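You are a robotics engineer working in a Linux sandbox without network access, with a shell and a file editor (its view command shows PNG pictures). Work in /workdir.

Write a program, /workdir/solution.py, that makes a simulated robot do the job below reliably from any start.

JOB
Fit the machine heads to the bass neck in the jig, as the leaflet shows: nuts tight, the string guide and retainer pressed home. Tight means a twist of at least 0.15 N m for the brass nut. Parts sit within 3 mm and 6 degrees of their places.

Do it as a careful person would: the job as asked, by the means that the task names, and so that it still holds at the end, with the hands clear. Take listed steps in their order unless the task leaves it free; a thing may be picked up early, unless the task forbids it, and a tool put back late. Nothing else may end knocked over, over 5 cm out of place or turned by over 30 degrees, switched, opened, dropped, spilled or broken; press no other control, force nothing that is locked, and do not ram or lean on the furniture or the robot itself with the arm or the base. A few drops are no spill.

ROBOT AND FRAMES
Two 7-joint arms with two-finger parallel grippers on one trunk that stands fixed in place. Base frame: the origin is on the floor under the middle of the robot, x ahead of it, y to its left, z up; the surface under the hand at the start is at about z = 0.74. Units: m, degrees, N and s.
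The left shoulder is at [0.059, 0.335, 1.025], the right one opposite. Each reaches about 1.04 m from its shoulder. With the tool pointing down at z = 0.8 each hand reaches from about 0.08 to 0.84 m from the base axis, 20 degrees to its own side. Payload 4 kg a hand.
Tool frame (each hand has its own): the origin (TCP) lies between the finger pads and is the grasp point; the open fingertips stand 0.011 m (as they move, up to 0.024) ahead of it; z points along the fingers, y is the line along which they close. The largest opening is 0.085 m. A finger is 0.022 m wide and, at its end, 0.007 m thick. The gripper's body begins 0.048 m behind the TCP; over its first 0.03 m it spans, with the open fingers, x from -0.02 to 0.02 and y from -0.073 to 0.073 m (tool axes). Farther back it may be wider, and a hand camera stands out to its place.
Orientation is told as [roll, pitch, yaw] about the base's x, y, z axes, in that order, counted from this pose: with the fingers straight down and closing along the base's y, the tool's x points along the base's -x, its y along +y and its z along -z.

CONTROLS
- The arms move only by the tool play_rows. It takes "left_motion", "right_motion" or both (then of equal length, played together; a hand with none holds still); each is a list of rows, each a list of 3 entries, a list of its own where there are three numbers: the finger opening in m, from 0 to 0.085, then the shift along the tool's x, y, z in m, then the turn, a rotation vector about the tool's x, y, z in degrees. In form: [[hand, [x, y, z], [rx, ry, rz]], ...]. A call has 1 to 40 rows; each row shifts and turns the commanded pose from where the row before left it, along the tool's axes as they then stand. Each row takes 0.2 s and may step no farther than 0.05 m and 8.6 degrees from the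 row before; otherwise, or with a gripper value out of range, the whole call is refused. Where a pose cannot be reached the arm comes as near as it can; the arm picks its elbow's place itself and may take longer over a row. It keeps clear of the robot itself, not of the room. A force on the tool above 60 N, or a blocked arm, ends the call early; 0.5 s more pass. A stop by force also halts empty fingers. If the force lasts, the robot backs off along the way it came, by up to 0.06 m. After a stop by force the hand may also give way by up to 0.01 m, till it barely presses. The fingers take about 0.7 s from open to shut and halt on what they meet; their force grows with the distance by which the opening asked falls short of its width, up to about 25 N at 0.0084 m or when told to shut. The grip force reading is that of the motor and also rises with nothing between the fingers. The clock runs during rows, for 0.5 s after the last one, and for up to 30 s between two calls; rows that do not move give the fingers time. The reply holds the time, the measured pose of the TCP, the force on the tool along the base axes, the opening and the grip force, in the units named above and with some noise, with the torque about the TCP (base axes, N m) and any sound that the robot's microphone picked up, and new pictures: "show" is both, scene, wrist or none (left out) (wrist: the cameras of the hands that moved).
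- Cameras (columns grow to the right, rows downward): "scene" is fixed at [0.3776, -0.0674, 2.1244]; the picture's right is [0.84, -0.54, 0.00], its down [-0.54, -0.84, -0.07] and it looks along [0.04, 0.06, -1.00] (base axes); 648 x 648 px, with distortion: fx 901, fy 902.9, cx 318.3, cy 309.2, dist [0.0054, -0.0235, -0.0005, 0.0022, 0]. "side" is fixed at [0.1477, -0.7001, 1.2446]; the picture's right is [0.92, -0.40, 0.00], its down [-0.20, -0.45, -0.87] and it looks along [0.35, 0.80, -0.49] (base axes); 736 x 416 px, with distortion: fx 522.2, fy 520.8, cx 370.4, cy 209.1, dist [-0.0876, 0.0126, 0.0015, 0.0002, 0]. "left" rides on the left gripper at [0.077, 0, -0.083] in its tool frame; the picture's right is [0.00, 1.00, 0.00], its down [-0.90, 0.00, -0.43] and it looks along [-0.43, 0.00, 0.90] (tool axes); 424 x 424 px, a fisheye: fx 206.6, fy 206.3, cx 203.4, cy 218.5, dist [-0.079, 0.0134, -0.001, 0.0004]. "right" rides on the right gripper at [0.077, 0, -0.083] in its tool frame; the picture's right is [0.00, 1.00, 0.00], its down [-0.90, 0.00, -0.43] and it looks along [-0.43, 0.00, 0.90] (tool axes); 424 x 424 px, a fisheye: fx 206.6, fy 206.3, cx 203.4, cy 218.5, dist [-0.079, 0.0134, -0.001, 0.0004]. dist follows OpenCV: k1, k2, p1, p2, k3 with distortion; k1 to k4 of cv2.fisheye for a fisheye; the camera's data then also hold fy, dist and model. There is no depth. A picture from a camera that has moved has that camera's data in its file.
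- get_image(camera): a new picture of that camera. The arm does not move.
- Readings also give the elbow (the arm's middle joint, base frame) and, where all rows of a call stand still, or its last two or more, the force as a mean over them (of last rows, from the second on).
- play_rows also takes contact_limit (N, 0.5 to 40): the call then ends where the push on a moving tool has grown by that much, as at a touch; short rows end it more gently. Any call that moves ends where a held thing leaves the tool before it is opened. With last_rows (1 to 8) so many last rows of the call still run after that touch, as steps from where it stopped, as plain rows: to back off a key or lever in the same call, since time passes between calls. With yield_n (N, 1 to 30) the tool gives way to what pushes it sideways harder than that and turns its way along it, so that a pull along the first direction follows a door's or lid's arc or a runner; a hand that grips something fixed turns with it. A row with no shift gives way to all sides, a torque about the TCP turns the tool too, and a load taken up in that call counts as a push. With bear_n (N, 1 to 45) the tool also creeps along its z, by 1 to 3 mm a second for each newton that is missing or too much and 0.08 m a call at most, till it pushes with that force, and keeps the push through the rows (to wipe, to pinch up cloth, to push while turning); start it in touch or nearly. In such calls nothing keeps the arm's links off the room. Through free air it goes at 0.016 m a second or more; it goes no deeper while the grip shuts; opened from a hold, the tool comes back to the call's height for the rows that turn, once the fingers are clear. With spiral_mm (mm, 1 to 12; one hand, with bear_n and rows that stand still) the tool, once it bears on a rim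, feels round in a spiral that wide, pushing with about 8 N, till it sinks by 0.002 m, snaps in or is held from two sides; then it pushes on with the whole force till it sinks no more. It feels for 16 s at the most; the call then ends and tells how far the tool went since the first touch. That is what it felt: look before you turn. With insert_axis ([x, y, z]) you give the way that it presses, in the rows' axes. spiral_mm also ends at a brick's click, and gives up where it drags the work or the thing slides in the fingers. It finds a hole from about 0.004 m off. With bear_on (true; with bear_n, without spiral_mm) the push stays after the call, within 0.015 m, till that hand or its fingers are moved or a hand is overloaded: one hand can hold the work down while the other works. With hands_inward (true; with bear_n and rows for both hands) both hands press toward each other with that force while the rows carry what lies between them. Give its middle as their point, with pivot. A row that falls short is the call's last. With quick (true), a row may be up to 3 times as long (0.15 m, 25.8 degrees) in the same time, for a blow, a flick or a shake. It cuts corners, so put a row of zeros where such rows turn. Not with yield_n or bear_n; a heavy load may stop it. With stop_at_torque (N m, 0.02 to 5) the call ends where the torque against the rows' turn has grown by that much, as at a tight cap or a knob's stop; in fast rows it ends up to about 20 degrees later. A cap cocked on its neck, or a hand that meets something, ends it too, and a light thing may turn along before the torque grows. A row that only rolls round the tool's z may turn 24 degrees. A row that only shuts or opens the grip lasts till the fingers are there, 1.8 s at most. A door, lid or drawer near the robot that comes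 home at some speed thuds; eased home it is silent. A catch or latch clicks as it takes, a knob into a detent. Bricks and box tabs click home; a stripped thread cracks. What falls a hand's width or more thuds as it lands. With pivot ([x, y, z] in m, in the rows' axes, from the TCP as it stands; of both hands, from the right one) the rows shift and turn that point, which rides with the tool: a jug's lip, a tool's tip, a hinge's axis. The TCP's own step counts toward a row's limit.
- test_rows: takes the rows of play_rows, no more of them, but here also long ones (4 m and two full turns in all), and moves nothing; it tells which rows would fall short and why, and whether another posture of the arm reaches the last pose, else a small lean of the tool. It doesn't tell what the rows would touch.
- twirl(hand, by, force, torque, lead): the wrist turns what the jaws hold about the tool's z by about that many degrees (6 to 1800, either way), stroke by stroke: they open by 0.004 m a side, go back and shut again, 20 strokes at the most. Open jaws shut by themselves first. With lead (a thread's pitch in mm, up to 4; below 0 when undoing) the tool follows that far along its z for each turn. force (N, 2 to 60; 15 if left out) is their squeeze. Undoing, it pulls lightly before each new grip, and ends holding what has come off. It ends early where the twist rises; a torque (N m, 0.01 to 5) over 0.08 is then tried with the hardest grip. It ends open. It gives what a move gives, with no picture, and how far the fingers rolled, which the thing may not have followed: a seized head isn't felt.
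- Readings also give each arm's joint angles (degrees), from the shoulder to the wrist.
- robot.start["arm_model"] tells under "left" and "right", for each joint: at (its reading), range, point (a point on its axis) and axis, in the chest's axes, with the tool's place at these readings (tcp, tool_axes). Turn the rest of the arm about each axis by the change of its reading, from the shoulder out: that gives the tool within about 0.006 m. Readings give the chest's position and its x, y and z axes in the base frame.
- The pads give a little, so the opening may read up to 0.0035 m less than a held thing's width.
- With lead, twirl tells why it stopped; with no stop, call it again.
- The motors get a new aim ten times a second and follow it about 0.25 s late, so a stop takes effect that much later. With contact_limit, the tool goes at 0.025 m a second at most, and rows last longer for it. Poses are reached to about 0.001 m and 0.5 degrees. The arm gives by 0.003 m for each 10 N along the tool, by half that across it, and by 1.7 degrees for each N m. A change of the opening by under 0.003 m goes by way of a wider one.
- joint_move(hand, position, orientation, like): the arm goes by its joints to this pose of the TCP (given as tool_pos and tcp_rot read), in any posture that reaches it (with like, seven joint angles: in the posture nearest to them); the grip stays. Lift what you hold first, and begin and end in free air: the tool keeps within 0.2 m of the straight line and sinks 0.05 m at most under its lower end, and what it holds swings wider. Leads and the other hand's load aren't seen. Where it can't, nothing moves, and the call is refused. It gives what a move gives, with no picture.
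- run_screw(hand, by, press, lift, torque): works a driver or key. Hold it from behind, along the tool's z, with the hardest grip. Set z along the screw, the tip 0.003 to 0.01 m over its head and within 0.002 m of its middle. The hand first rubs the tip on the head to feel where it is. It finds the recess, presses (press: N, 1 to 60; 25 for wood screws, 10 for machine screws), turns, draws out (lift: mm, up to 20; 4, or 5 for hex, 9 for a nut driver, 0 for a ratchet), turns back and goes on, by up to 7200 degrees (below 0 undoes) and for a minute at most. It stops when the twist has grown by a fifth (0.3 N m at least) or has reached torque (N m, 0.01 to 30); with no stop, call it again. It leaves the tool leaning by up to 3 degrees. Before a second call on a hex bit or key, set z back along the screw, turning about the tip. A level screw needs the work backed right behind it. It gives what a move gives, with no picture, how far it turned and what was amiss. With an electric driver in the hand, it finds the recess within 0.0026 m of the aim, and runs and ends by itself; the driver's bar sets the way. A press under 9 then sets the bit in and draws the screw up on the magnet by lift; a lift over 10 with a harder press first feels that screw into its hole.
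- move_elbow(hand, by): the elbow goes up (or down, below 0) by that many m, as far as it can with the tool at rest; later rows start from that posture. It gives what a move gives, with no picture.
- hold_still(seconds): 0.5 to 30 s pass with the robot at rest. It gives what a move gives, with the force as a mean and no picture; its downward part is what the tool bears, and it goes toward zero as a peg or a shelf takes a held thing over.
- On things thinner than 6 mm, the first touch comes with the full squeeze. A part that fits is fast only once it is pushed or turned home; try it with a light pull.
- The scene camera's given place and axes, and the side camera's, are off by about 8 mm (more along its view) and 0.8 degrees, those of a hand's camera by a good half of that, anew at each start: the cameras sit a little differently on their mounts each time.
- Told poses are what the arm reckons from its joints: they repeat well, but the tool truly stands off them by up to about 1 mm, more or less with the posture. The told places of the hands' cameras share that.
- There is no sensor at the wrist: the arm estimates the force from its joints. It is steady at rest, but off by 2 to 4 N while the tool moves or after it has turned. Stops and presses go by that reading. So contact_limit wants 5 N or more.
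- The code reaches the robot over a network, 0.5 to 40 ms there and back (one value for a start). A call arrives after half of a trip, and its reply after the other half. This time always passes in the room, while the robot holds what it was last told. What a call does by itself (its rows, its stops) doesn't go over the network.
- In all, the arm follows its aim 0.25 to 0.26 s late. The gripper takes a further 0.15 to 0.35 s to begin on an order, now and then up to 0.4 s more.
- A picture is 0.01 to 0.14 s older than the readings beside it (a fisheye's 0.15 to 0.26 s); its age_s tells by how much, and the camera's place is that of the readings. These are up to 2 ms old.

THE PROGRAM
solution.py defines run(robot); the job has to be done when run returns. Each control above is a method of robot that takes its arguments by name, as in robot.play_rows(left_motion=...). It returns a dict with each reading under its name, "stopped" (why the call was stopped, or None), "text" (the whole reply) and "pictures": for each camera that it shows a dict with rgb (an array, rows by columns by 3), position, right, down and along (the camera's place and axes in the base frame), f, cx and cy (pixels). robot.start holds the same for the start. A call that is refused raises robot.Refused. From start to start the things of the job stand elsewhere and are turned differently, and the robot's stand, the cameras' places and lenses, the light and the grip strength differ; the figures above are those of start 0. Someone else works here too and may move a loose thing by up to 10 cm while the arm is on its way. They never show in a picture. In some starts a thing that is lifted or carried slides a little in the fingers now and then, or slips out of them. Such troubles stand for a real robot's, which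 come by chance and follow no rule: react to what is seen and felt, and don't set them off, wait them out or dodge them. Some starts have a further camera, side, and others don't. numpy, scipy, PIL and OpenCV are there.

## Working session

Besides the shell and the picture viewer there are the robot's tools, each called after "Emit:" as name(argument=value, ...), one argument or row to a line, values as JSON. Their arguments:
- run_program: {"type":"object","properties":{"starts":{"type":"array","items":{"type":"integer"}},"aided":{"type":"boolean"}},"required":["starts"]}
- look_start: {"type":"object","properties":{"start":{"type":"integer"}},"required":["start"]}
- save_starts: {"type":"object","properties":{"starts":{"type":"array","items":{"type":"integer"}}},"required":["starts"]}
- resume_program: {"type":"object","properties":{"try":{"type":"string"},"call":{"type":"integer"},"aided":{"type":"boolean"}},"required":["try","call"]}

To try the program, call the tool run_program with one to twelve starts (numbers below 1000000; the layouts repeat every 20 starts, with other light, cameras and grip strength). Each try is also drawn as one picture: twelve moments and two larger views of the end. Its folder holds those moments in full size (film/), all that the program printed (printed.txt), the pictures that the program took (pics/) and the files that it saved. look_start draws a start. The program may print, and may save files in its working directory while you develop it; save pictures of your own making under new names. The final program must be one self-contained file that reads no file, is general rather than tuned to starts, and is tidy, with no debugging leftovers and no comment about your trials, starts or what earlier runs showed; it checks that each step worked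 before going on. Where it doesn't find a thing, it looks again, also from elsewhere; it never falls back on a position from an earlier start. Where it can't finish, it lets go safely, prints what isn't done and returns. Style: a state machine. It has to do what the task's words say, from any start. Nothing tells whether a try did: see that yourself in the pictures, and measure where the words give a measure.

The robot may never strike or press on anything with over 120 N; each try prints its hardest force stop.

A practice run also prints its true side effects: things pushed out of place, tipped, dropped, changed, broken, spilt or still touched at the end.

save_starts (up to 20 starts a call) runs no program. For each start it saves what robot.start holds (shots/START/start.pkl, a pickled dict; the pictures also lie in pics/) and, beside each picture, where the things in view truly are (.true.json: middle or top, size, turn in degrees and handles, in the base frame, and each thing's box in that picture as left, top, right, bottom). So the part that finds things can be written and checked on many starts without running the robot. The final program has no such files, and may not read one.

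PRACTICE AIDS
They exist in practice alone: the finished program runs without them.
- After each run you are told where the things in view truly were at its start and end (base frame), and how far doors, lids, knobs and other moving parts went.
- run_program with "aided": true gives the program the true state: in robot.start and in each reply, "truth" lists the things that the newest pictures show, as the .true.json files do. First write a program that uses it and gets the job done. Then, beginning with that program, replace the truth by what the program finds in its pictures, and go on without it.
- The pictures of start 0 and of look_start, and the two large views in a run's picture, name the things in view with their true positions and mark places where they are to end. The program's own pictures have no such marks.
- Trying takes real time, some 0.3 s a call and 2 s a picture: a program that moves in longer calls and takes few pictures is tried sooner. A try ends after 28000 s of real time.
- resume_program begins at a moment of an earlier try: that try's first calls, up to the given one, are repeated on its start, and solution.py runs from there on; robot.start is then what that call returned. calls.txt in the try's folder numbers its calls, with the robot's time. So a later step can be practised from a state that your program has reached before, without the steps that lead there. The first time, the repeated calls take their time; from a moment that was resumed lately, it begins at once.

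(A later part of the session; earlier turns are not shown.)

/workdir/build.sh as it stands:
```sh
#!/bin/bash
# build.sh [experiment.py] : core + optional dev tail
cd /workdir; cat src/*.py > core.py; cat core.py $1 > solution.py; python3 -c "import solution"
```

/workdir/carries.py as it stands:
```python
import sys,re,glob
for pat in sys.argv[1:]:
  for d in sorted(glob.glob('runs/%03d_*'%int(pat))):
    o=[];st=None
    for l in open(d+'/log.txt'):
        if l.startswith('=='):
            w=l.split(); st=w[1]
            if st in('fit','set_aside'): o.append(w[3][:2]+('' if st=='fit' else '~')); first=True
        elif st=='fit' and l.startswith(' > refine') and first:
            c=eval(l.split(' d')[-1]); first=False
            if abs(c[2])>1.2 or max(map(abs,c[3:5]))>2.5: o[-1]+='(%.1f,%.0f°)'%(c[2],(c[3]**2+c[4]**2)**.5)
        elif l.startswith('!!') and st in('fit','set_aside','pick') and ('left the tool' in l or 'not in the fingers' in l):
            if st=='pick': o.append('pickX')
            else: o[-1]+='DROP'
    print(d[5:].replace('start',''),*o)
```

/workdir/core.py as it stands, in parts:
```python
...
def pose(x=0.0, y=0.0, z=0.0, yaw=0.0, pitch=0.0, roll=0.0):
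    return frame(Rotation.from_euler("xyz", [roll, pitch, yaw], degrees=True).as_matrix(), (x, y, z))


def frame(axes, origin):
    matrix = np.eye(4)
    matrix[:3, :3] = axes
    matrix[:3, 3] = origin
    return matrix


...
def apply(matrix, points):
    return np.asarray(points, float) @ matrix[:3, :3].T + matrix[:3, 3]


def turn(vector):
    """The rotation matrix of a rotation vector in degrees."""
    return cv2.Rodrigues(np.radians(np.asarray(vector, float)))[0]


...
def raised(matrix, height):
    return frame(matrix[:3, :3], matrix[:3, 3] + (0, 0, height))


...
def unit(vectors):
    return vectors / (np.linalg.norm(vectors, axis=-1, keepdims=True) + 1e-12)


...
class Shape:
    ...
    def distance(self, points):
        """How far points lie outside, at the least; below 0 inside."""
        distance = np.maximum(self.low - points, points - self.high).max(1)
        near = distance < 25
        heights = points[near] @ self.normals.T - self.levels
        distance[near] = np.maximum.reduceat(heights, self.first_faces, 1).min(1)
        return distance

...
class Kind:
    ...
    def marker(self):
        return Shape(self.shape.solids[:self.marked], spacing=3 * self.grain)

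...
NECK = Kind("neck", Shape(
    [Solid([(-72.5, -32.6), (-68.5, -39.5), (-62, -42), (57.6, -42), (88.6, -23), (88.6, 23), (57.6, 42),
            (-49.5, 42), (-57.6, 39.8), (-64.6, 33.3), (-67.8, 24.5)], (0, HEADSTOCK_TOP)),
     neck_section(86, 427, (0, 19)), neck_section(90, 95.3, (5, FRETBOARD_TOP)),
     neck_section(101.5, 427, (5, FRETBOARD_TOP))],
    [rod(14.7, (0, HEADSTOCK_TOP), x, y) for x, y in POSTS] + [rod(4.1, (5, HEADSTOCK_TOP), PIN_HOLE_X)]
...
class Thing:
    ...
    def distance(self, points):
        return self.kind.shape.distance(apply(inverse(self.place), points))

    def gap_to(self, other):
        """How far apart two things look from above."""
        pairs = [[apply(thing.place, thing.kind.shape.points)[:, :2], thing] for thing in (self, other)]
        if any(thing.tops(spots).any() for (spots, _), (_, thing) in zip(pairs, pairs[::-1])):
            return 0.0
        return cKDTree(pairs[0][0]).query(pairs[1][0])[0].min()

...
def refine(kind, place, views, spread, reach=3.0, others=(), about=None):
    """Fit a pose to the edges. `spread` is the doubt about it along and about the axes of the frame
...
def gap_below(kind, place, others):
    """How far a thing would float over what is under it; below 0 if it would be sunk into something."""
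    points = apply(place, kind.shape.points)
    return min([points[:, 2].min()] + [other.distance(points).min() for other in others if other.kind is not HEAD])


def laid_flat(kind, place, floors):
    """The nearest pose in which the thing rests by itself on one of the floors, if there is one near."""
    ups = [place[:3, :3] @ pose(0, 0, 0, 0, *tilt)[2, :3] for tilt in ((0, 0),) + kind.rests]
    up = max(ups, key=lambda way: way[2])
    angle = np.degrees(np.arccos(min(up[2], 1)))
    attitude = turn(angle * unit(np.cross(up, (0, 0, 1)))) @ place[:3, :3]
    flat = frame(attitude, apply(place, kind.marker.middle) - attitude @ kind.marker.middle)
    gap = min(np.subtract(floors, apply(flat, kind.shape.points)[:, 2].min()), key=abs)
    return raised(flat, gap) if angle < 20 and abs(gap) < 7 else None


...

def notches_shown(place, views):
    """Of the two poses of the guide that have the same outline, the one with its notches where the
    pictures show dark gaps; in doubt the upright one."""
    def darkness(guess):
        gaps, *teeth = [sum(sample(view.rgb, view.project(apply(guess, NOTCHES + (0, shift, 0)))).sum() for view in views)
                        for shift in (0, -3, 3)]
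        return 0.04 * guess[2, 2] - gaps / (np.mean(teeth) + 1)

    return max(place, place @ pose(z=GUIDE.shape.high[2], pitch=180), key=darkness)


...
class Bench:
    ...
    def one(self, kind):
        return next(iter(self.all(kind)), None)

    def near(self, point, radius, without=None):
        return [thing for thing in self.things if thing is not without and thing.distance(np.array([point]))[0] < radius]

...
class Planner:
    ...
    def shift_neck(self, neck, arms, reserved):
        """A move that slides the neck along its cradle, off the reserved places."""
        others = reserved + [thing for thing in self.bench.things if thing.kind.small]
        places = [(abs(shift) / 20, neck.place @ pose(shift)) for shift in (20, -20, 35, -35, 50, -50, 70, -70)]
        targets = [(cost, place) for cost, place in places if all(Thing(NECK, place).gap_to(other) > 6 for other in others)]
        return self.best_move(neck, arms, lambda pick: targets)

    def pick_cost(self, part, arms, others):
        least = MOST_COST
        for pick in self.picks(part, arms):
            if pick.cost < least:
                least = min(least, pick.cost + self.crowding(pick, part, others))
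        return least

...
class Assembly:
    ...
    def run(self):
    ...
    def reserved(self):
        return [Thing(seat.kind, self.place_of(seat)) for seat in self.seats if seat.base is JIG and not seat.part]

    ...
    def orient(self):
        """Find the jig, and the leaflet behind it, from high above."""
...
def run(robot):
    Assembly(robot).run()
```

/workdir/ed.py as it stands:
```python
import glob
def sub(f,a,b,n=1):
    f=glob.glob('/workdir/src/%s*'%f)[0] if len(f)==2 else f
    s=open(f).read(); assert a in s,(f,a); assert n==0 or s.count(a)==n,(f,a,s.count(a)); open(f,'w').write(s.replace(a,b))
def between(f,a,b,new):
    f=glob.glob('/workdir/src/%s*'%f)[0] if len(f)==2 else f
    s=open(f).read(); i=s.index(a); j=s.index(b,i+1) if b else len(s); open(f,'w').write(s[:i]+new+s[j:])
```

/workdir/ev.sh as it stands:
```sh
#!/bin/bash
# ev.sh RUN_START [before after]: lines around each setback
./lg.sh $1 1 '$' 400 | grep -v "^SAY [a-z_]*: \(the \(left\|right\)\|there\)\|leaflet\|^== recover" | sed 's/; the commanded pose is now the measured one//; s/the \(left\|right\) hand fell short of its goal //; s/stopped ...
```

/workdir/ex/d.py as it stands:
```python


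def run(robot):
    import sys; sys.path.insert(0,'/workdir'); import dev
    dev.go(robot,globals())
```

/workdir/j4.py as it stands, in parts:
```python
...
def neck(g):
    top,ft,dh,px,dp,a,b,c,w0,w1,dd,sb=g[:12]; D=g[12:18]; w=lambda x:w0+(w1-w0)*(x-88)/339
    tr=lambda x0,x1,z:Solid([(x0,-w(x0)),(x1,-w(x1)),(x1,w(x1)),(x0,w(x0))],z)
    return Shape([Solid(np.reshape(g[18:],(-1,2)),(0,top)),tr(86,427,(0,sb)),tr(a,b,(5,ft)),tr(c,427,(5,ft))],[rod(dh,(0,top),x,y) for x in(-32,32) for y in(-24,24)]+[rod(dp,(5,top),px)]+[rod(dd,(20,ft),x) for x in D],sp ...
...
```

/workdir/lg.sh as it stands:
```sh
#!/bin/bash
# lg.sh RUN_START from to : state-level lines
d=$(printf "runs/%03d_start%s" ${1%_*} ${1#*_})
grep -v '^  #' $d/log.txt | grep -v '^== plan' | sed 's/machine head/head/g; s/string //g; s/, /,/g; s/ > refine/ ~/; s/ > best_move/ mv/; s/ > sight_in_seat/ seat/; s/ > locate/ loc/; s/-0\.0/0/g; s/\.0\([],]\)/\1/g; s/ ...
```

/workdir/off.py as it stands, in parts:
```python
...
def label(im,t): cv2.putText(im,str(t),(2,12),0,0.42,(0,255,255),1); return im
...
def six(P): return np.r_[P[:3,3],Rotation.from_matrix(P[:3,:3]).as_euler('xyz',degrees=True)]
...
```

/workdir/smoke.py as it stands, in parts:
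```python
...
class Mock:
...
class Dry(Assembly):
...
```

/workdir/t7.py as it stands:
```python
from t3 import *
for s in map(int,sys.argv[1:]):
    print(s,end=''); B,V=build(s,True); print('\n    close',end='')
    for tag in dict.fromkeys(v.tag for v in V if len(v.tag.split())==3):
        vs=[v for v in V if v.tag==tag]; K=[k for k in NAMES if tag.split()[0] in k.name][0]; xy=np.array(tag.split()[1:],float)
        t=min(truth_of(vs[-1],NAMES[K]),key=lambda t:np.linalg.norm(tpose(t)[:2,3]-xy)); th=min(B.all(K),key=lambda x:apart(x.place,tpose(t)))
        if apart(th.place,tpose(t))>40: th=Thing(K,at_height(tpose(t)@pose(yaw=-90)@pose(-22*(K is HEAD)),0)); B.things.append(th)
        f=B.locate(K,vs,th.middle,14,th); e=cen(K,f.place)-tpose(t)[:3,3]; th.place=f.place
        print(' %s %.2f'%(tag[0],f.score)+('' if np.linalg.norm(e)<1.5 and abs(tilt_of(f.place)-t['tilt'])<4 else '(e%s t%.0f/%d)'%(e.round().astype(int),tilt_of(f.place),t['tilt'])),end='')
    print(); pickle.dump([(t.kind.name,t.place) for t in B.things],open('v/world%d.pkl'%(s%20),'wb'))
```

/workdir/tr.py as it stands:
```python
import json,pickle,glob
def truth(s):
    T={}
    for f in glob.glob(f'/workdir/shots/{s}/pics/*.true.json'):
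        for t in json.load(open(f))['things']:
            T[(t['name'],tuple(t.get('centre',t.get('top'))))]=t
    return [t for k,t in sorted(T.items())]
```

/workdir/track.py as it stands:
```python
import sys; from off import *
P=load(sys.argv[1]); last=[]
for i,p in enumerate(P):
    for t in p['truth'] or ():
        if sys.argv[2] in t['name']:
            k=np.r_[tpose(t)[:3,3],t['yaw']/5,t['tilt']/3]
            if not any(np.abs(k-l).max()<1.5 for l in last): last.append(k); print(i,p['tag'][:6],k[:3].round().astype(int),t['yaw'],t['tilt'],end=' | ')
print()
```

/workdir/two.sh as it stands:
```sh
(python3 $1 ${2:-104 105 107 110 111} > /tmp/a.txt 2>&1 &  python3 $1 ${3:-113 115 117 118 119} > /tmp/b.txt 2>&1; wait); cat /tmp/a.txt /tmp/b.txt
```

```bash
cd /workdir && time sh two.sh smoke.py "0 1 2 3 4 5 6 7 8 9" "10 11 12 13 14 15 16 17 18 19" 2>&1 | grep -v Gimbal | cut -c1-230
```

```text
0 hL0 hL0 hL0 hL0 n*L5 n*R3 NR0 wR1 wR1 wR0 wR1 nL1 tR0 nL1 tL0 nL1 tR0 nR1 tR0 gR0 rR0 [All parts are fitted.] 692s 314c 139p  
1 hL1 hL0 hL0 hL2 n*R2 NR0 wR0 wR0 wR0 wR0 nL2 tR0 nR1 tR0 nR1 tR0 nR6 tR0 gL1 rR1 [All parts are fitted.] 678s 302c 136p {('l', 'hea'), ('r', '')} [  3.  97. 168.]
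2 hL1 hL0 hL2 hL2 n*L2 n*L6(6s) NR0 wR1 wR1 wR0 wR1 nL1 tR0 nL1 tR0 nR1 tR0 nR1 tR0 gL0 rL0 [All parts are fitted.] 721s 317c 139p {('l', 'hea')} [470.  27.  54.]
3 hL1 hL1 hL1 hL1 n*R1 r*R0 NR0 wR0 wR1 wR0 wR1 nR1 tR0 nR1 tR0 nR1 tR0 nR1 tR0 gL0 rL0 [All parts are fitted.] 676s 310c 139p  
4 hL0 hL0 n*L8 hL0 hL0 n*R13(6s) r*R1 NR0 wR0 wR0 wR0 wR0 nR1 tR0 nL1 tR0 nL1 tL0 nL1 tL0 gL1 rL0 [All parts are fitted.] 705s 323c 142p  
5 n*L2 hL1 hL0 hL0 hL0 n*R1 n*L2 n*R1 NR0 wR1 wR1 wR0 wR1 nL1 tR0 nL1 tL0 nL1 tR0 nR1 tR0 gL0 rR4 [All parts are fitted.] 755s 340c 145p  
6 hL3 hL0 hL0 hL0 n*R2 n*R1 r*R1 n*R3 NR0 wR0 wR0 wR0 wR0 nR1 tR0 nL1 tL0 nR1 tR0 nR1 tR0 gL3 rL0 [All parts are fitted.] 740s 335c 145p  
7 n*L4 n*L8 hL0 hL0 hL0 hL0 n*R6 NR2 wR0 wR0 wR0 wR0 nR1 tR0 nL2 tR0 nL1 tL0 nR14 tR0 gL1 rR3 [All parts are fitted.] 726s 326c 142p  
8 hL1 hL0 hL0 hL0 n*L2 [plan: there is no room to take] [plan: there is no room to take] [plan: there is no room to take] [plan: there is no room to take] [plan: there is no room to take] [Not done: neck, washer, washer] 272s 127c
9 hL1 hL1 hL0 g*L0 hL0 r*R0 NR0 wR0 wR0 wR0 wR0 nR1 tR0 nR1 tR0 nR1 tR0 nR1 tR0 gR1 rR0 [All parts are fitted.] 663s 308c 139p  
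10 hL1 hL1 hL0 hL1 n*R4 NR0 wR0 wR1 wR0 w*R4 wR8(6s) nR1 tR0 nR1 tR0 nR1 tR0 nR1 tR0 gR0 rR0 [All parts are fitted.] 685s 309c 139p  
11 hL1 hL0 hL2 hL0 n*L2 NR0 wR0 wR0 wR0 wR0 nR1 tR0 nL1 tL0 nR1 tR0 nR1 tR0 gL1 rR0 [All parts are fitted.] 670s 302c 136p  
12 hL0 hL1 hL0 hL0 n*R1 NR0 wR1 wR2 wR1 wR1 nR3 tR0 nL1 tL0 nL1 tR0 nR1 tR0 gR0 rR0 [All parts are fitted.] 647s 299c 136p {('r', '')} [168.  80. 338.]
13 hL0 hL0 n*L4 hL0 hL0 NR0 wR1 wR3 wR1 wR1 nR3 tR0 nL1 tL0 nL1 tR0 nR1 tR0 gL6 rL1 [All parts are fitted.] 653s 299c 136p  
14 hL0 hL1 hL1 hL0 n*R1 NR0 wR0 wR1 wR0 wR1 nR1 tR0 nR1 tR0 nR1 tR0 nR1 tR0 gL0 rL1 [All parts are fitted.] 644s 297c 136p  
15 n*L1 hL0 hL1 hR2 hL0 n*L7 NR0 wR0 wR1 wR0 wR1 nR1 tR0 nL1 tR0 nL1 tL0 nR2 tR0 gL2 rR0 [All parts are fitted.] 730s 319c 139p  
16 hL2 hL1 N*R1 hL0 hL0 n*L2 n*R4 NR0 wR1 wR1 wL1 wL1 nL1 tR0 nR2 tR0 nR1 tR0 nR2 tR0 gL10 rL4 [All parts are fitted.] 761s 331c 142p {('l', 'hea')} [471.  27.  83.]
17 hL2 hL0 hL0 hL2 n*R7 n*R1 NR0 wR3 wR3 wR0 wR3 nL3 tL0 nL1 tL0 nR1 tR0 nR4 tL0 gL0 rL1 [All parts are fitted.] 685s 311c 139p  
18 hR3 hR2 hR1 hL0 n*R9 n*R1 NR0 wR0 wR0 wR0 wR0 nR1 tR0 nR1 tR0 nR1 tR0 nR1 tR0 gL2 rR0 [All parts are fitted.] 706s 313c 139p {('r', 'loc'), ('r', '')} [  4. 100.  99.]
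19 hL3 hL1 [plan: there is no room to take] [plan: there is no room to take] [plan: there is no room to take] [plan: there is no room to take] [plan: there is no room to take] [plan: there is no room to take] [Not done: machine he
real	7m44.570s
user	11m24.314s
sys	0m0.226s
```

```bash
cd /workdir && cat > z3.py <<'E'
from smoke import *
def topview(things,c,half=90,size=540,extra=(),text=''):
    im=np.full((size,size,3),40,np.uint8); k=size/2/half
    px=lambda P:np.stack([size/2-(P[...,1]-c[1])*k,size/2-(P[...,0]-c[0])*k],-1)
    col={'nut':(0,200,255),'neck':(80,140,200),'jig':(60,100,140),'cradle':(50,70,100),'machine head':(220,220,220)}
    for t in list(things)+list(extra):
        for s in t.kind.shape.solids:
            h=cv2.convexHull(np.int32(np.clip(px(apply(t.place,s.rims)),-3000,3000).reshape(-1,2))); cv2.polylines(im,[h],True,(0,255,0) if t in extra else col.get(t.kind.name,(255,150,150)),1)
    return label(im,text)
if __name__=='__main__':
  ims=[]
  for k in (8,19):
    m=Mock(k); j=m.job=Dry(m); j.k=k; j.out=[]
    def stop(t):
        if 'no room' in t: raise KeyboardInterrupt
    core.print=stop
    try: j.run()
    except KeyboardInterrupt: pass
    p=j.part; print(k,j.out,p.kind.name,six(p.place),j.obstacle and (j.obstacle.kind.name,six(j.obstacle.place)))
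    ar=j.bench.near(p.middle,60,p)
    for o in ar: print('   ',o.kind.name,six(o.place),round(o.gap_to(p),1),j.planner.pick_cost(p,j.arms,[x for x in ar if x is not o]))
    print(j.planner.pick_cost(p,j.arms,ar))
    ims.append(topview(j.bench.things,p.middle,text=k))
  cv2.imwrite('v/a.png',np.hstack(ims))
E
python3 z3.py
```

```text
8 ['hL1', 'hL0', 'hL0', 'hL0', 'n*L2'] nut [448. -67.   0.   0.   0. -17.] None
    jig [474.  92.   0.   0.   0. -90.] 0.0 1.0393843790570165
    string retainer [ 420. -147.    0.    0.    0. -155.] 64.1 22.0
22.0
19 ['hL3', 'hL1'] neck [ 333.12   24.56   22.01    0.     -0.   -103.28] None
    jig [434.9  133.     0.     0.     0.   -89.96] 0.0 0.8940879811037414
    cradle [ 333.12   24.56    0.      0.      0.   -103.28] 0.0 0.8940879811037414
0.8940879811037414
```

View /workdir/v/a.png

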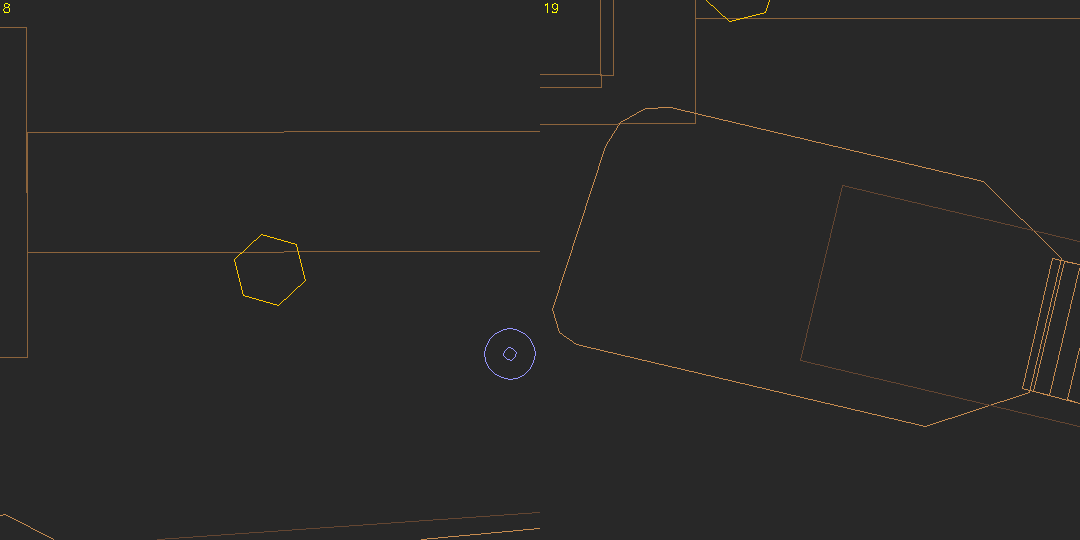

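```bash
cd /workdir && cp z3.py tv.py && cat > z3.py <<'E'
from tv import *
ims=[]
for k in (19,16):
    m=Mock(k); j=m.job=Dry(m); j.k=k; j.out=[]; j.orient()
    N=j.bench.one(NECK); res=j.reserved(); print(k,six(N.place))
    for sh in (0,20,35,50,70): print(sh,[(o.kind.name,round(g,1)) for o in res+[t for t in j.bench.things if t.kind.small] if (g:=Thing(NECK,N.place@pose(sh)).gap_to(o))<8])
    ims.append(topview(j.bench.things,(450,-50),half=400,size=800,extra=res,text=k))
cv2.imwrite('v/a.png',np.hstack(ims))
E
python3 z3.py
```

```text
19 [ 333.12   24.56   22.01    0.     -0.   -103.28]
0 [('machine head', 0.0), ('washer', 0.0)]
20 [('washer', 0.0)]
35 [('washer', 0.0)]
50 [('washer', 0.0)]
70 [('washer', 0.0)]
16 [292.09  53.22  22.     0.     0.   -91.  ]
0 [('machine head', np.float64(3.3))]
20 []
35 []
50 []
70 []
```

View /workdir/v/a.png

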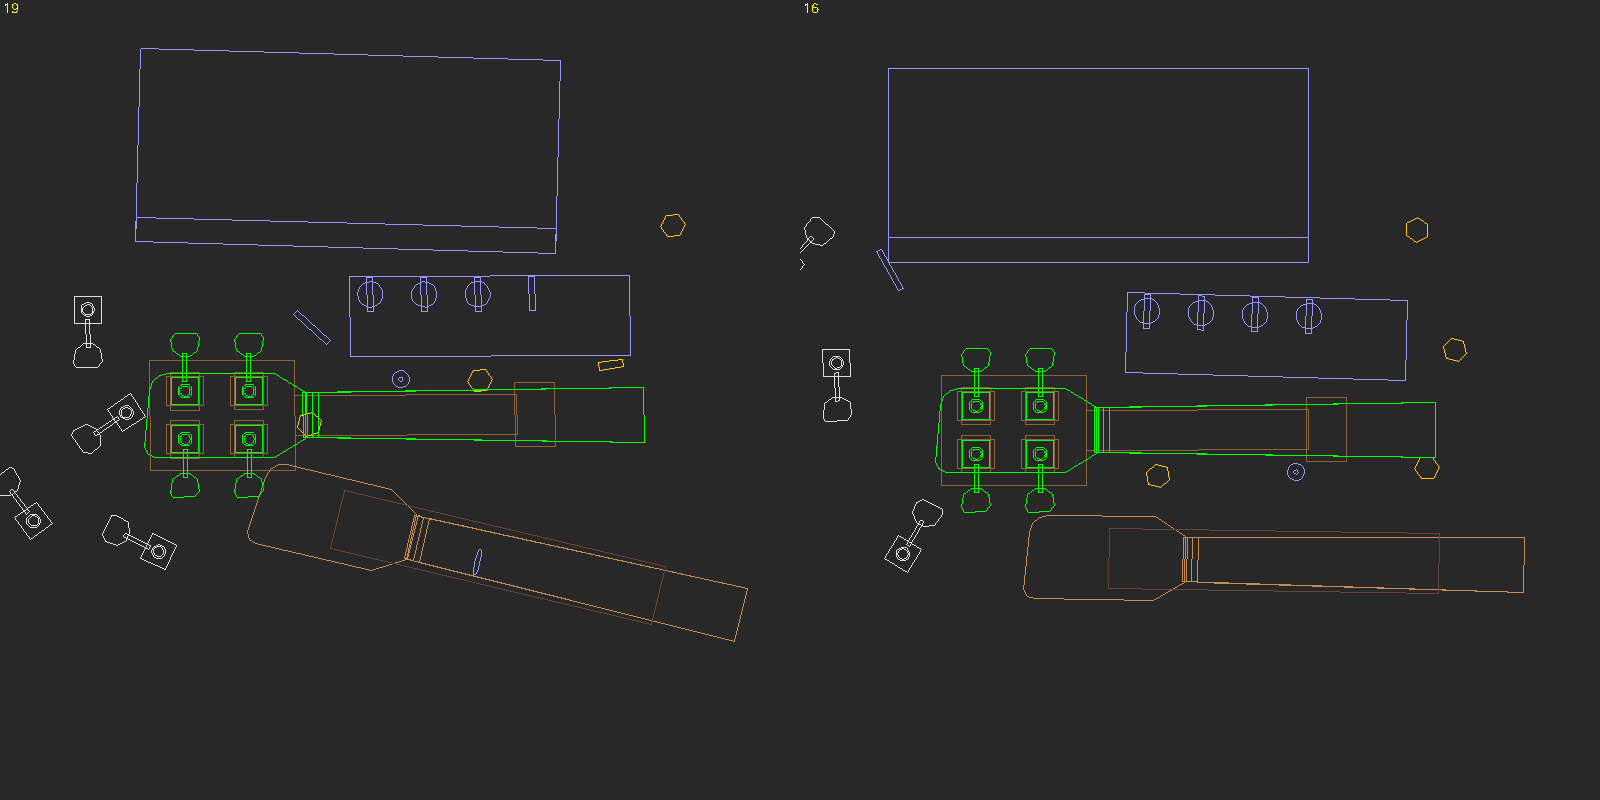

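```bash
cd /workdir && cat > /tmp/e.py <<'E'
from ed import *
between('35','def laid_flat','def notches_shown','''def leans_on(kind, place, others):
    """Whether a thing comes near something with more than its foot."""
    points = apply(place, kind.shape.points)
    near = np.minimum((points[:, 2] - points[:, 2].min() - 3) / 1.5, 4)
    return any(((other.distance(points) < near) & (near > 0)).any() for other in others)


def laid_flat(kind, place, floors):
    """The nearest pose in which the thing rests by itself on one of the floors, with the angle and the
    height that it takes to get there."""
    ups = [place[:3, :3] @ pose(0, 0, 0, 0, *tilt)[2, :3] for tilt in ((0, 0),) + kind.rests]
    up = max(ups, key=lambda way: way[2])
    angle = np.degrees(np.arccos(min(up[2], 1)))
    attitude = turn(angle * unit(np.cross(up, (0, 0, 1)))) @ place[:3, :3]
    flat = frame(attitude, apply(place, kind.marker.middle) - attitude @ kind.marker.middle)
    gap = min(np.subtract(floors, apply(flat, kind.shape.points)[:, 2].min()), key=abs)
    return raised(flat, gap), angle, gap


def best_fit(kind, views, guesses, floors, others=()):
    """The best sighting that any of the guessed poses leads to. Poses that lean on nothing, float or
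    sink into something are believed less."""
    sightings = []
    shift, spin = 2 * kind.grain, np.degrees(3 * kind.grain / kind.marker.radius)
    for guess in guesses:
        spread = (shift, shift, shift * bool(kind.wobble), kind.wobble, kind.wobble, spin)
        sighting = refine(kind, guess, views, spread, 2 + 2 * kind.grain, others)
        sightings.append(sighting)
        flat, angle, gap = laid_flat(kind, sighting.place, floors)
        if angle < 20 and abs(gap) < 7:
            sighting.belief = 0.85
            sightings.append(refine(kind, flat, views, (shift, shift, 0.1, 0, 0, spin), 1 + 2 * kind.grain, others))
        elif not leans_on(kind, sighting.place, others):
            sighting.belief = np.interp(angle, (35, 65), (0.7, 0.35))
    for sighting in sightings if kind.small else ():
        sighting.belief *= np.interp(abs(gap_below(kind, sighting.place, others)), (1.5, 4), (1, 0.7))
    return max(sightings, key=lambda sighting: sighting.score)


''')
sub('60','''if thing.kind.small]
        places''','''if thing.kind.small and neck.gap_to(thing) > 6]
        places''')
E
python3 - < /tmp/e.py; ./build.sh ex/d.py; sh two.sh t7.py "110 107" "119 104" 2>&1 | grep -v Gimbal
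```

```text
110  mach 0.54 0.49 0.45 0.40 39s  guid 0.34(e2 t21/0) 0.15(e285 t90/0) 5s  wash 0.62 0.59 0.55 0.50 0.22(e323 t80/0) 11s  nut 0.57 0.43 0.38 0.37 5s  reta 0.56 0.17(e863 t0/0) 13s
    close r 0.64 n 0.65 n 0.61 n 0.46 n 0.61 w 0.72 h 0.41 h 0.40 h 0.41 h 0.19(e[-2 -2  0] t0/0) g 0.16(e[15 11  0] t0/0)
107  mach 0.47 0.44 0.44 0.43 45s  guid 0.37 4s  wash 0.58 0.48 0.48 0.48 0.16(e298 t72/0) 10s  nut 0.47(e3 t0/0) 0.38 0.37(e3 t56/34) 0.28(e1 t43/35) 5s  reta 0.41 0.19(e851 t0/0) 14s
    close r 0.48 n 0.43 n 0.48 n 0.36(e[-1  0 -5] t0/34) w 0.67 n 0.36(e[ 0  0 -2] t56/54) h 0.44 h 0.50 h 0.43 h 0.40 g 0.60
119  mach 0.55 0.48 0.47 0.36 30s  guid 0.48 4s  wash 0.52 0.51 0.51 0.50 0.18(e271 t85/0) 10s  nut 0.54 0.43 0.43 0.38 5s  reta 0.41 0.17(e506 t59/0) 12s
    close r 0.64 n 0.59 n 0.43 n 0.53 w 0.73 n 0.52 h 0.42 h 0.38 h 0.50 h 0.44 g 0.63
104  mach 0.53 0.47 0.43 0.42 0.15(e194 t90/0) 44s  guid 0.40 5s  wash 0.63 0.63 0.60 0.58 0.20(e273 t69/0) 13s  nut 0.56 0.43 0.39 0.26 6s  reta 0.51 0.18(e913 t0/0) 15s
    close r 0.52 n 0.64 n 0.46 n 0.52 w 0.69 n 0.57 h 0.48 h 0.42 h 0.39 h 0.41 g 0.55
```

Emit:
run_program(
  starts=[124,127,139,116],
  aided=true,
)

```text
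start 124: the program ran to its end; ended at 1745 s after 1109 calls; force stops 0; side effects: none; picture: runs/020_start124/film.png
truly, at the start (base frame, m): machine head middle [0.626, 0.258, 0.77], turned -8.0 degrees; machine head middle [0.366, 0.298, 0.77], turned 24.0 degrees; machine head middle [0.397, 0.21, 0.77], turned 94.0 degrees; machine head middle [0.502, 0.153, 0.77], turned -38.0 degrees; bass neck middle [0.292, -0.154, 0.774], turned -90.0 degrees; washer middle [0.558, -0.134, 0.758], turned -93.0 degrees; washer middle [0.555, -0.188, 0.758], turned -93.0 degrees; washer middle [0.552, -0.242, 0.758], turned -93.0 degrees; washer middle [0.549, -0.296, 0.758], turned -93.0 degrees; brass nut middle [0.52, -0.08, 0.744], turned 104.0 degrees; brass nut middle [0.227, -0.095, 0.744], turned -142.0 degrees; brass nut middle [0.372, 0.038, 0.75], turned 164.0 degrees; brass nut middle [0.464, -0.153, 0.751], turned -136.0 degrees; white string guide middle [0.304, 0.132, 0.745], turned 33.0 degrees; black string retainer middle [0.439, -0.397, 0.75], turned 145.0 degrees; green parts board middle [0.531, -0.253, 0.748], turned -93.0 degrees
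truly, at the end (base frame, m): machine head middle [0.389, 0.066, 0.782], turned -90.0 degrees; machine head middle [0.389, 0.002, 0.782], turned -92.0 degrees; machine head middle [0.481, 0.064, 0.782], turned 90.0 degrees; machine head middle [0.481, 0.0, 0.782], turned 88.0 degrees; bass neck middle [0.433, -0.146, 0.78], turned -91.0 degrees; washer middle [0.459, 0.001, 0.784], turned 76.0 degrees; washer middle [0.459, 0.065, 0.784], turned -67.0 degrees; washer middle [0.411, 0.001, 0.784], turned -65.0 degrees; washer middle [0.412, 0.065, 0.784], turned -142.0 degrees; brass nut middle [0.459, 0.001, 0.788], turned 6.0 degrees; brass nut middle [0.411, 0.065, 0.788], turned -177.0 degrees; brass nut middle [0.411, 0.001, 0.788], turned -165.0 degrees; brass nut middle [0.459, 0.065, 0.788], turned -84.0 degrees; white string guide middle [0.435, -0.066, 0.792], turned 90.0 degrees; black string retainer middle [0.435, -0.037, 0.785], turned -172.0 degrees; black power plug middle [0.412, 0.526, 0.746], turned -90.0 degrees
done 15 of 15; setbacks 0

start 127: the program ran to its end; ended at 1726 s after 1053 calls; force stops 0; side effects: none; picture: runs/020_start127/film.png
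truly, at the start (base frame, m): machine head middle [0.35, 0.308, 0.77], turned -68.0 degrees; machine head middle [0.352, 0.116, 0.77], turned -7.0 degrees; machine head middle [0.554, 0.126, 0.77], turned 18.0 degrees; machine head middle [0.459, 0.193, 0.77], turned 128.0 degrees; bass neck middle [0.276, -0.208, 0.774], turned -92.0 degrees; washer middle [0.556, -0.12, 0.758], turned -90.0 degrees; washer middle [0.556, -0.174, 0.758], turned -90.0 degrees; washer middle [0.556, -0.228, 0.758], turned -90.0 degrees; washer middle [0.556, -0.282, 0.758], turned -90.0 degrees; brass nut middle [0.487, -0.264, 0.749], turned 116.0 degrees; brass nut middle [0.452, -0.031, 0.756], turned -160.0 degrees; brass nut middle [0.405, -0.154, 0.75], turned 42.0 degrees; brass nut middle [0.496, 0.024, 0.751], turned -110.0 degrees; white string guide middle [0.682, 0.146, 0.745], turned 163.0 degrees; black string retainer middle [0.396, -0.335, 0.75], turned -148.0 degrees; green parts board middle [0.535, -0.24, 0.748], turned -90.0 degrees
truly, at the end (base frame, m): machine head middle [0.389, 0.066, 0.782], turned -91.0 degrees; machine head middle [0.389, 0.002, 0.782], turned -92.0 degrees; machine head middle [0.481, 0.001, 0.782], turned 89.0 degrees; machine head middle [0.481, 0.065, 0.782], turned 89.0 degrees; bass neck middle [0.434, -0.146, 0.78], turned -91.0 degrees; washer middle [0.458, 0.001, 0.784], turned 173.0 degrees; washer middle [0.46, 0.065, 0.784], turned -111.0 degrees; washer middle [0.41, 0.001, 0.784], turned 175.0 degrees; washer middle [0.411, 0.065, 0.784], turned -152.0 degrees; brass nut middle [0.459, 0.065, 0.788], turned 89.0 degrees; brass nut middle [0.411, 0.065, 0.788], turned -179.0 degrees; brass nut middle [0.459, 0.001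, 0.788], turned -124.0 degrees; brass nut middle [0.411, 0.001, 0.788], turned -91.0 degrees; white string guide middle [0.435, -0.066, 0.792], turned 89.0 degrees; black string retainer middle [0.435, -0.037, 0.785], turned -151.0 degrees; black power plug middle [0.412, 0.526, 0.746], turned -90.0 degrees
done 15 of 15; setbacks 1

start 139: the program ran to its end; ended at 2207 s after 1289 calls; force stops 0; side effects: none; picture: runs/020_start139/film.png
truly, at the start (base frame, m): machine head middle [0.347, 0.329, 0.77], turned 125.0 degrees; machine head middle [0.308, 0.211, 0.77], turned 154.0 degrees; machine head middle [0.518, 0.262, 0.77], turned -89.0 degrees; machine head middle [0.425, 0.243, 0.77], turned -146.0 degrees; bass neck middle [0.293, -0.15, 0.774], turned -103.0 degrees; washer middle [0.556, -0.02, 0.758], turned -90.0 degrees; washer middle [0.556, -0.074, 0.758], turned -90.0 degrees; washer middle [0.556, -0.128, 0.758], turned -90.0 degrees; washer middle [0.556, -0.182, 0.758], turned -90.0 degrees; brass nut middle [0.485, -0.261, 0.75], turned 98.0 degrees; brass nut middle [0.624, -0.323, 0.744], turned 64.0 degrees; brass nut middle [0.426, 0.04, 0.756], turned 16.0 degrees; brass nut middle [0.469, -0.13, 0.744], turned -57.0 degrees; white string guide middle [0.522, 0.038, 0.745], turned 138.0 degrees; black string retainer middle [0.471, -0.051, 0.75], turned -47.0 degrees; green parts board middle [0.535, -0.14, 0.748], turned -90.0 degrees
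truly, at the end (base frame, m): machine head middle [0.389, 0.166, 0.782], turned -90.0 degrees; machine head middle [0.389, 0.102, 0.782], turned -92.0 degrees; machine head middle [0.481, 0.165, 0.782], turned 90.0 degrees; machine head middle [0.481, 0.1, 0.782], turned 88.0 degrees; bass neck middle [0.433, -0.046, 0.78], turned -91.0 degrees; washer middle [0.459, 0.101, 0.784], turned 140.0 degrees; washer middle [0.46, 0.165, 0.784], turned -118.0 degrees; washer middle [0.411, 0.101, 0.784], turned -92.0 degrees; washer middle [0.411, 0.166, 0.784], turned -95.0 degrees; brass nut middle [0.411, 0.101, 0.788], turned -66.0 degrees; brass nut middle [0.411, 0.166, 0.788], turned 82.0 degrees; brass nut middle [0.459, 0.101, 0.788], turned -32.0 degrees; brass nut middle [0.459, 0.165, 0.788], turned -78.0 degrees; white string guide middle [0.435, 0.034, 0.792], turned 89.0 degrees; black string retainer middle [0.471, -0.045, 0.746], turned -28.0 degrees; black power plug middle [0.412, 0.544, 0.746], turned -90.0 degrees
done 14 of 15; setbacks 2

start 116: the program ran to its end; ended at 1748 s after 1118 calls; force stops 0; side effects: none; picture: runs/020_start116/film.png
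truly, at the start (base frame, m): machine head middle [0.465, 0.313, 0.77], turned -89.0 degrees; machine head middle [0.601, 0.349, 0.77], turned 45.0 degrees; machine head middle [0.323, 0.396, 0.77], turned -20.0 degrees; machine head middle [0.315, 0.236, 0.77], turned 60.0 degrees; bass neck middle [0.289, -0.124, 0.774], turned -91.0 degrees; washer middle [0.539, 0.003, 0.758], turned -92.0 degrees; washer middle [0.537, -0.051, 0.758], turned -92.0 degrees; washer middle [0.535, -0.105, 0.758], turned -92.0 degrees; washer middle [0.534, -0.159, 0.758], turned -92.0 degrees; brass nut middle [0.5, -0.306, 0.744], turned -135.0 degrees; brass nut middle [0.62, -0.267, 0.744], turned -152.0 degrees; brass nut middle [0.382, -0.277, 0.744], turned -119.0 degrees; brass nut middle [0.374, -0.008, 0.744], turned -138.0 degrees; white string guide middle [0.58, 0.26, 0.745], turned -61.0 degrees; black string retainer middle [0.378, -0.146, 0.75], turned 165.0 degrees; green parts board middle [0.514, -0.116, 0.748], turned -92.0 degrees
truly, at the end (base frame, m): machine head middle [0.481, 0.1, 0.782], turned 89.0 degrees; machine head middle [0.389, 0.102, 0.782], turned -90.0 degrees; machine head middle [0.389, 0.166, 0.782], turned -90.0 degrees; machine head middle [0.481, 0.164, 0.782], turned 90.0 degrees; bass neck middle [0.431, -0.045, 0.78], turned -91.0 degrees; washer middle [0.459, 0.101, 0.784], turned -177.0 degrees; washer middle [0.46, 0.165, 0.784], turned -118.0 degrees; washer middle [0.411, 0.102, 0.784], turned -98.0 degrees; washer middle [0.411, 0.166, 0.784], turned -66.0 degrees; brass nut middle [0.411, 0.101, 0.788], turned -145.0 degrees; brass nut middle [0.411, 0.165, 0.788], turned -174.0 degrees; brass nut middle [0.459, 0.165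, 0.788], turned -152.0 degrees; brass nut middle [0.459, 0.101, 0.788], turned 161.0 degrees; white string guide middle [0.433, 0.035, 0.792], turned -91.0 degrees; black string retainer middle [0.433, 0.064, 0.785], turned 164.0 degrees; black power plug middle [0.412, 0.544, 0.746], turned -90.0 degrees
done 15 of 15; setbacks 3
```

```bash
cd /workdir; python3 carries.py 20; for s in 127 116; do echo "--- $s"; ./ev.sh 20_$s 4 5; done; echo --- 139; ./ev.sh 20_139 4 12 | head -90; python3 track.py 20_139 retainer
```

```text
020_116 he he he heDROP he~ pickX he(-0.3,3°) nu~ ne wa wa wa wa pickX nu nu nu nu gu re
020_124 he(1.0,3°) he nu~ he he nu~ re~ ne wa wa wa wa(-1.3,2°) nu nu nu(-1.3,12°) nu gu re
020_127 nu~ nu~ he he he he nu~ nu~ ne wa wa wa wa nu nu nu nu gu re
020_139 he he ne~ he(0.8,3°) he nu~ nu~ nu~ ne wa wa wa wa nu nu nu nu gu pickX
--- 127
 loc retainer [396.6,-334.9,0,0.9,0] 0.27=0.40*0.67 err[0.6,0.1,0] t0
 mv right cost 5.1/5.7 w17/30 [388.6,-335,40.1,0.9,0] -> [426.8,-38,82.1,-0.5,0]
== pick retainer14 retainer #1004 pic180 1651s
 ~ retainer [396.4,-335,0,0.9,0] 0.07=0.16*0.42 err[0.4,0,0] t0 d[-0.3,-0.1,0,0,0,0]
!! pick ('the retainer is no longer between the fingers')
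SAY pick: the retainer is no longer between the fingers
== locate retainer14 retainer #1008 pic181 1659s
 loc retainer [396.7,-334.6,0,0.4,0] 0.33=0.60*0.54 err[0.7,0.4,0] t0
 loc retainer [396.8,-334.6,0,2.3,0] 0.27=0.45*0.60 err[0.8,0.4,0] t0
 mv right cost 5.2/5.8 w17/30 [388.8,-334.9,40.1,-177.7,0] -> [426.8,-38,82.1,179.5,0]
== pick retainer14 retainer #1016 pic185 1669s
--
== press retainer14 retainer #1040 pic189 1705s
== check retainer14 retainer #1047 pic189 1717s
 seat retainer [435.2,-37.7,34.2,-90.5,1.3] 0.30=0.61*0.82 err[0.3,-0.5,-0.8] t0 off[0.5,0.3,-0.9,-1.3,0.3,0.1]
== finish None retainer #1052 pic191 1722s
SAY All parts are fitted.
--- 116
 mv left cost 0.2/0.3 w28/44 [331.3,416.8,30.1,70.1,0] -> [411.3,165,45.6,0,0]
== pick head3 head #158 pic50 263s
 ~ head [331.3,416.4,0,-110.1,0] 0.42=0.78*0.54 err[0.8,-0.2,-0.3] t0 d[0,-0.4,0,0,0,-0.2]
== fit head3 head #165 pic51 277s
!! fit ('(the held thing left the tool)')
== search head3 head #169 pic51 282s
 > find_small head [368.2,422,14.2,-155.3,90] 0.39=0.74*0.53 err[-0.4,-1.2,0.2] t90
== locate head3 head #177 pic55 293s
 loc head [368.4,422.3,13.1,-156.6,91.7] 0.37=0.76*0.57 err[-0.4,-0.8,-1.4] t90
 loc head [368.2,421.8,14.2,-155.7,90] 0.36=0.75*0.48 err[-0.6,-1.3,0.2] t90
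--
 loc head [477.9,295.6,0,179.4,0] 0.44=0.79*0.57 err[-0.1,-0.2,-0.3] t0
 mv left cost 0.2/0.2 w28/44 [477.9,295.6,30.1,179.4,0] -> [411.3,165,45.6,-180,0]
== pick head3 head #215 pic68 358s
 ~ head [478.1,296,0,179.7,0] 0.44=0.80*0.55 err[0.1,0.1,-0.3] t0 d[0.2,0.4,0,0,0,0.3]
!! pick ('(the held thing left the tool)')
== search head3 head #225 pic69 378s
 > find_small head [482.3,296.2,0,179.5,0] 0.47=0.78*0.61 err[0.3,-0.6,-0.3] t0
== locate head3 head #233 pic73 388s
 loc head [482.5,296.1,0,179.5,0] 0.45=0.78*0.58 err[0.5,-0.7,-0.3] t0
 loc head [482.5,296,0,179.6,0] 0.44=0.77*0.58 err[0.5,-0.8,-0.3] t0
--
 loc nut [374.6,-8.2,0,42.6,0] 0.61=0.70*0.87 err[0.6,-0.2,0] t0
 mv right cost 0.9/1.3 w21/34 [374.6,-8.2,25.4,-167.4,0] -> [459.9,100.3,79.4,179.8,0]
== pick nut9 nut #485 pic136 753s
 ~ nut [374.3,-8.3,0,42.5,0] 0.44=0.62*0.70 err[14.3,-35.3,0] t2 d[-0.3,-0.1,0,0,0,-0.1]
!! pick ('the nut is not in the fingers')
SAY pick: the nut is not in the fingers
== search nut9 nut #499 pic137 771s
 > find_small nut [343.6,72.6,0,107.7,0] 0.51=0.68*0.75 err[0.6,-0.4,0] t0
== locate nut9 nut #507 pic141 781s
 loc nut [343.5,72.3,0,107.9,0] 0.65=0.78*0.83 err[0.5,-0.7,0] t0
 mv left cost 1.5/1.5 w21/34 [343.5,72.3,25.4,17.9,0] -> [459.9,100.3,79.4,59.8,0]
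--
== press retainer14 retainer #1107 pic191 1729s
== check retainer14 retainer #1112 pic191 1739s
 seat retainer [433.5,63.8,35,-88.4,0] 0.35=0.63*0.79 err[0.5,-0.2,0] t0 off[-0.1,-0.1,0,0,0,2.2]
== finish None retainer #1117 pic193 1744s
SAY All parts are fitted.
--- 139
 loc retainer [471.3,-50.9,0,-0.1,0] 0.32=0.51*0.63 err[0.3,0.1,0] t0
 mv right cost 3.0/3.7 w17/30 [475.3,-50.9,40.1,179.9,0] -> [439.2,62.7,82,179.7,0]
== pick retainer14 retainer #1051 pic191 1764s
 ~ retainer [471.5,-50.9,0,-0.1,0] 0.04=0.14*0.29 err[0.5,0.1,0] t0 d[0.2,0,0,0,0,0]
!! pick ('the retainer is no longer between the fingers')
SAY pick: the retainer is no longer between the fingers
== locate retainer14 retainer #1055 pic192 1773s
 loc retainer [477.9,-42,8.3,177.3,90] 0.10=0.33*0.31 err[-3.1,9.5,-1.7] t0
SAY locate: the retainer is not where it was seen
== search retainer14 retainer #1059 pic194 1777s
 > find_small retainer
== survey retainer14 retainer #1067 pic198 1786s
 > find_small retainer [471.1,-51.3,0,0.1,0] 0.14=0.31*0.45 err[0.1,-0.3,0] t0
== locate retainer14 retainer #1098 pic213 1835s
 loc retainer [470.8,-50.8,0,0.2,0] 0.11=0.21*0.50 err[-0.2,0.2,0] t0
SAY locate: the retainer is not where it was seen
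== search retainer14 retainer #1102 pic215 1854s
 > find_small retainer [470.7,-50.8,0,1,0] 0.20=0.36*0.55 err[-0.3,0.2,0] t0
== locate retainer14 retainer #1110 pic219 1864s
 loc retainer [470.5,-50.4,0,0.5,0] 0.47=0.58*0.80 err[-0.5,0.6,0] t0
 loc retainer [470.5,-50.6,0,0.6,0] 0.34=0.47*0.73 err[-0.5,0.4,0] t0
 mv left cost 3.1/3.5 w17/30 [474.5,-50.6,40.1,0.6,0] -> [439.2,62.7,82,-0.3,0]
== pick retainer14 retainer #1118 pic223 1886s
 ~ retainer [470.4,-50.7,0,0.5,0] 0.08=0.10*0.82 err[-0.6,0.3,0] t0 d[-0.1,-0.1,0,0,0,0]
!! pick ('the retainer is not in the fingers')
SAY pick: the retainer is not in the fingers
== search retainer14 retainer #1128 pic224 1903s
 > find_small retainer
== survey retainer14 retainer #1136 pic228 1914s
 > find_small retainer [467,-53.7,1.7,71.6,59] 0.19=0.48*0.41 err[-1.3,-0.5,0.9] t59
== locate retainer14 retainer #1167 pic243 1962s
 loc retainer [479.5,-29.2,1.7,-98.3,59] 0.07=0.31*0.22 err[7.2,7.3,0.9] t59
SAY locate: the retainer is not where it was seen
== search retainer14 retainer #1171 pic245 1982s
 > find_small retainer
== survey retainer14 retainer #1179 pic249 1992s
 > find_small retainer
== survey retainer14 None #1210 pic264 2040s
 > find_small retainer [467.7,-53.5,1.7,74.4,59] 0.18=0.41*0.44 err[-1,-0.2,0.9] t59
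== locate retainer14 retainer #1241 pic279 2095s
 loc retainer [473.3,-42,19,104,180] 0.15=0.36*0.41 err[2.3,3,3] t59
 loc retainer [475.5,-53.6,1.7,108.1,59] 0.10=0.28*0.37 err[1.8,-0.4,0.9] t59
SAY locate: the retainer is not where it was seen
== search retainer14 retainer #1249 pic283 2122s
 > find_small retainer
== survey retainer14 retainer #1257 pic287 2135s
 > find_small retainer
== finish retainer14 None #1288 pic302 2186s
SAY Not done: retainer.
0 orient [471 -51  10] -47.0 0 | 224 search [471 -45   6] -28.0 59 | 
```

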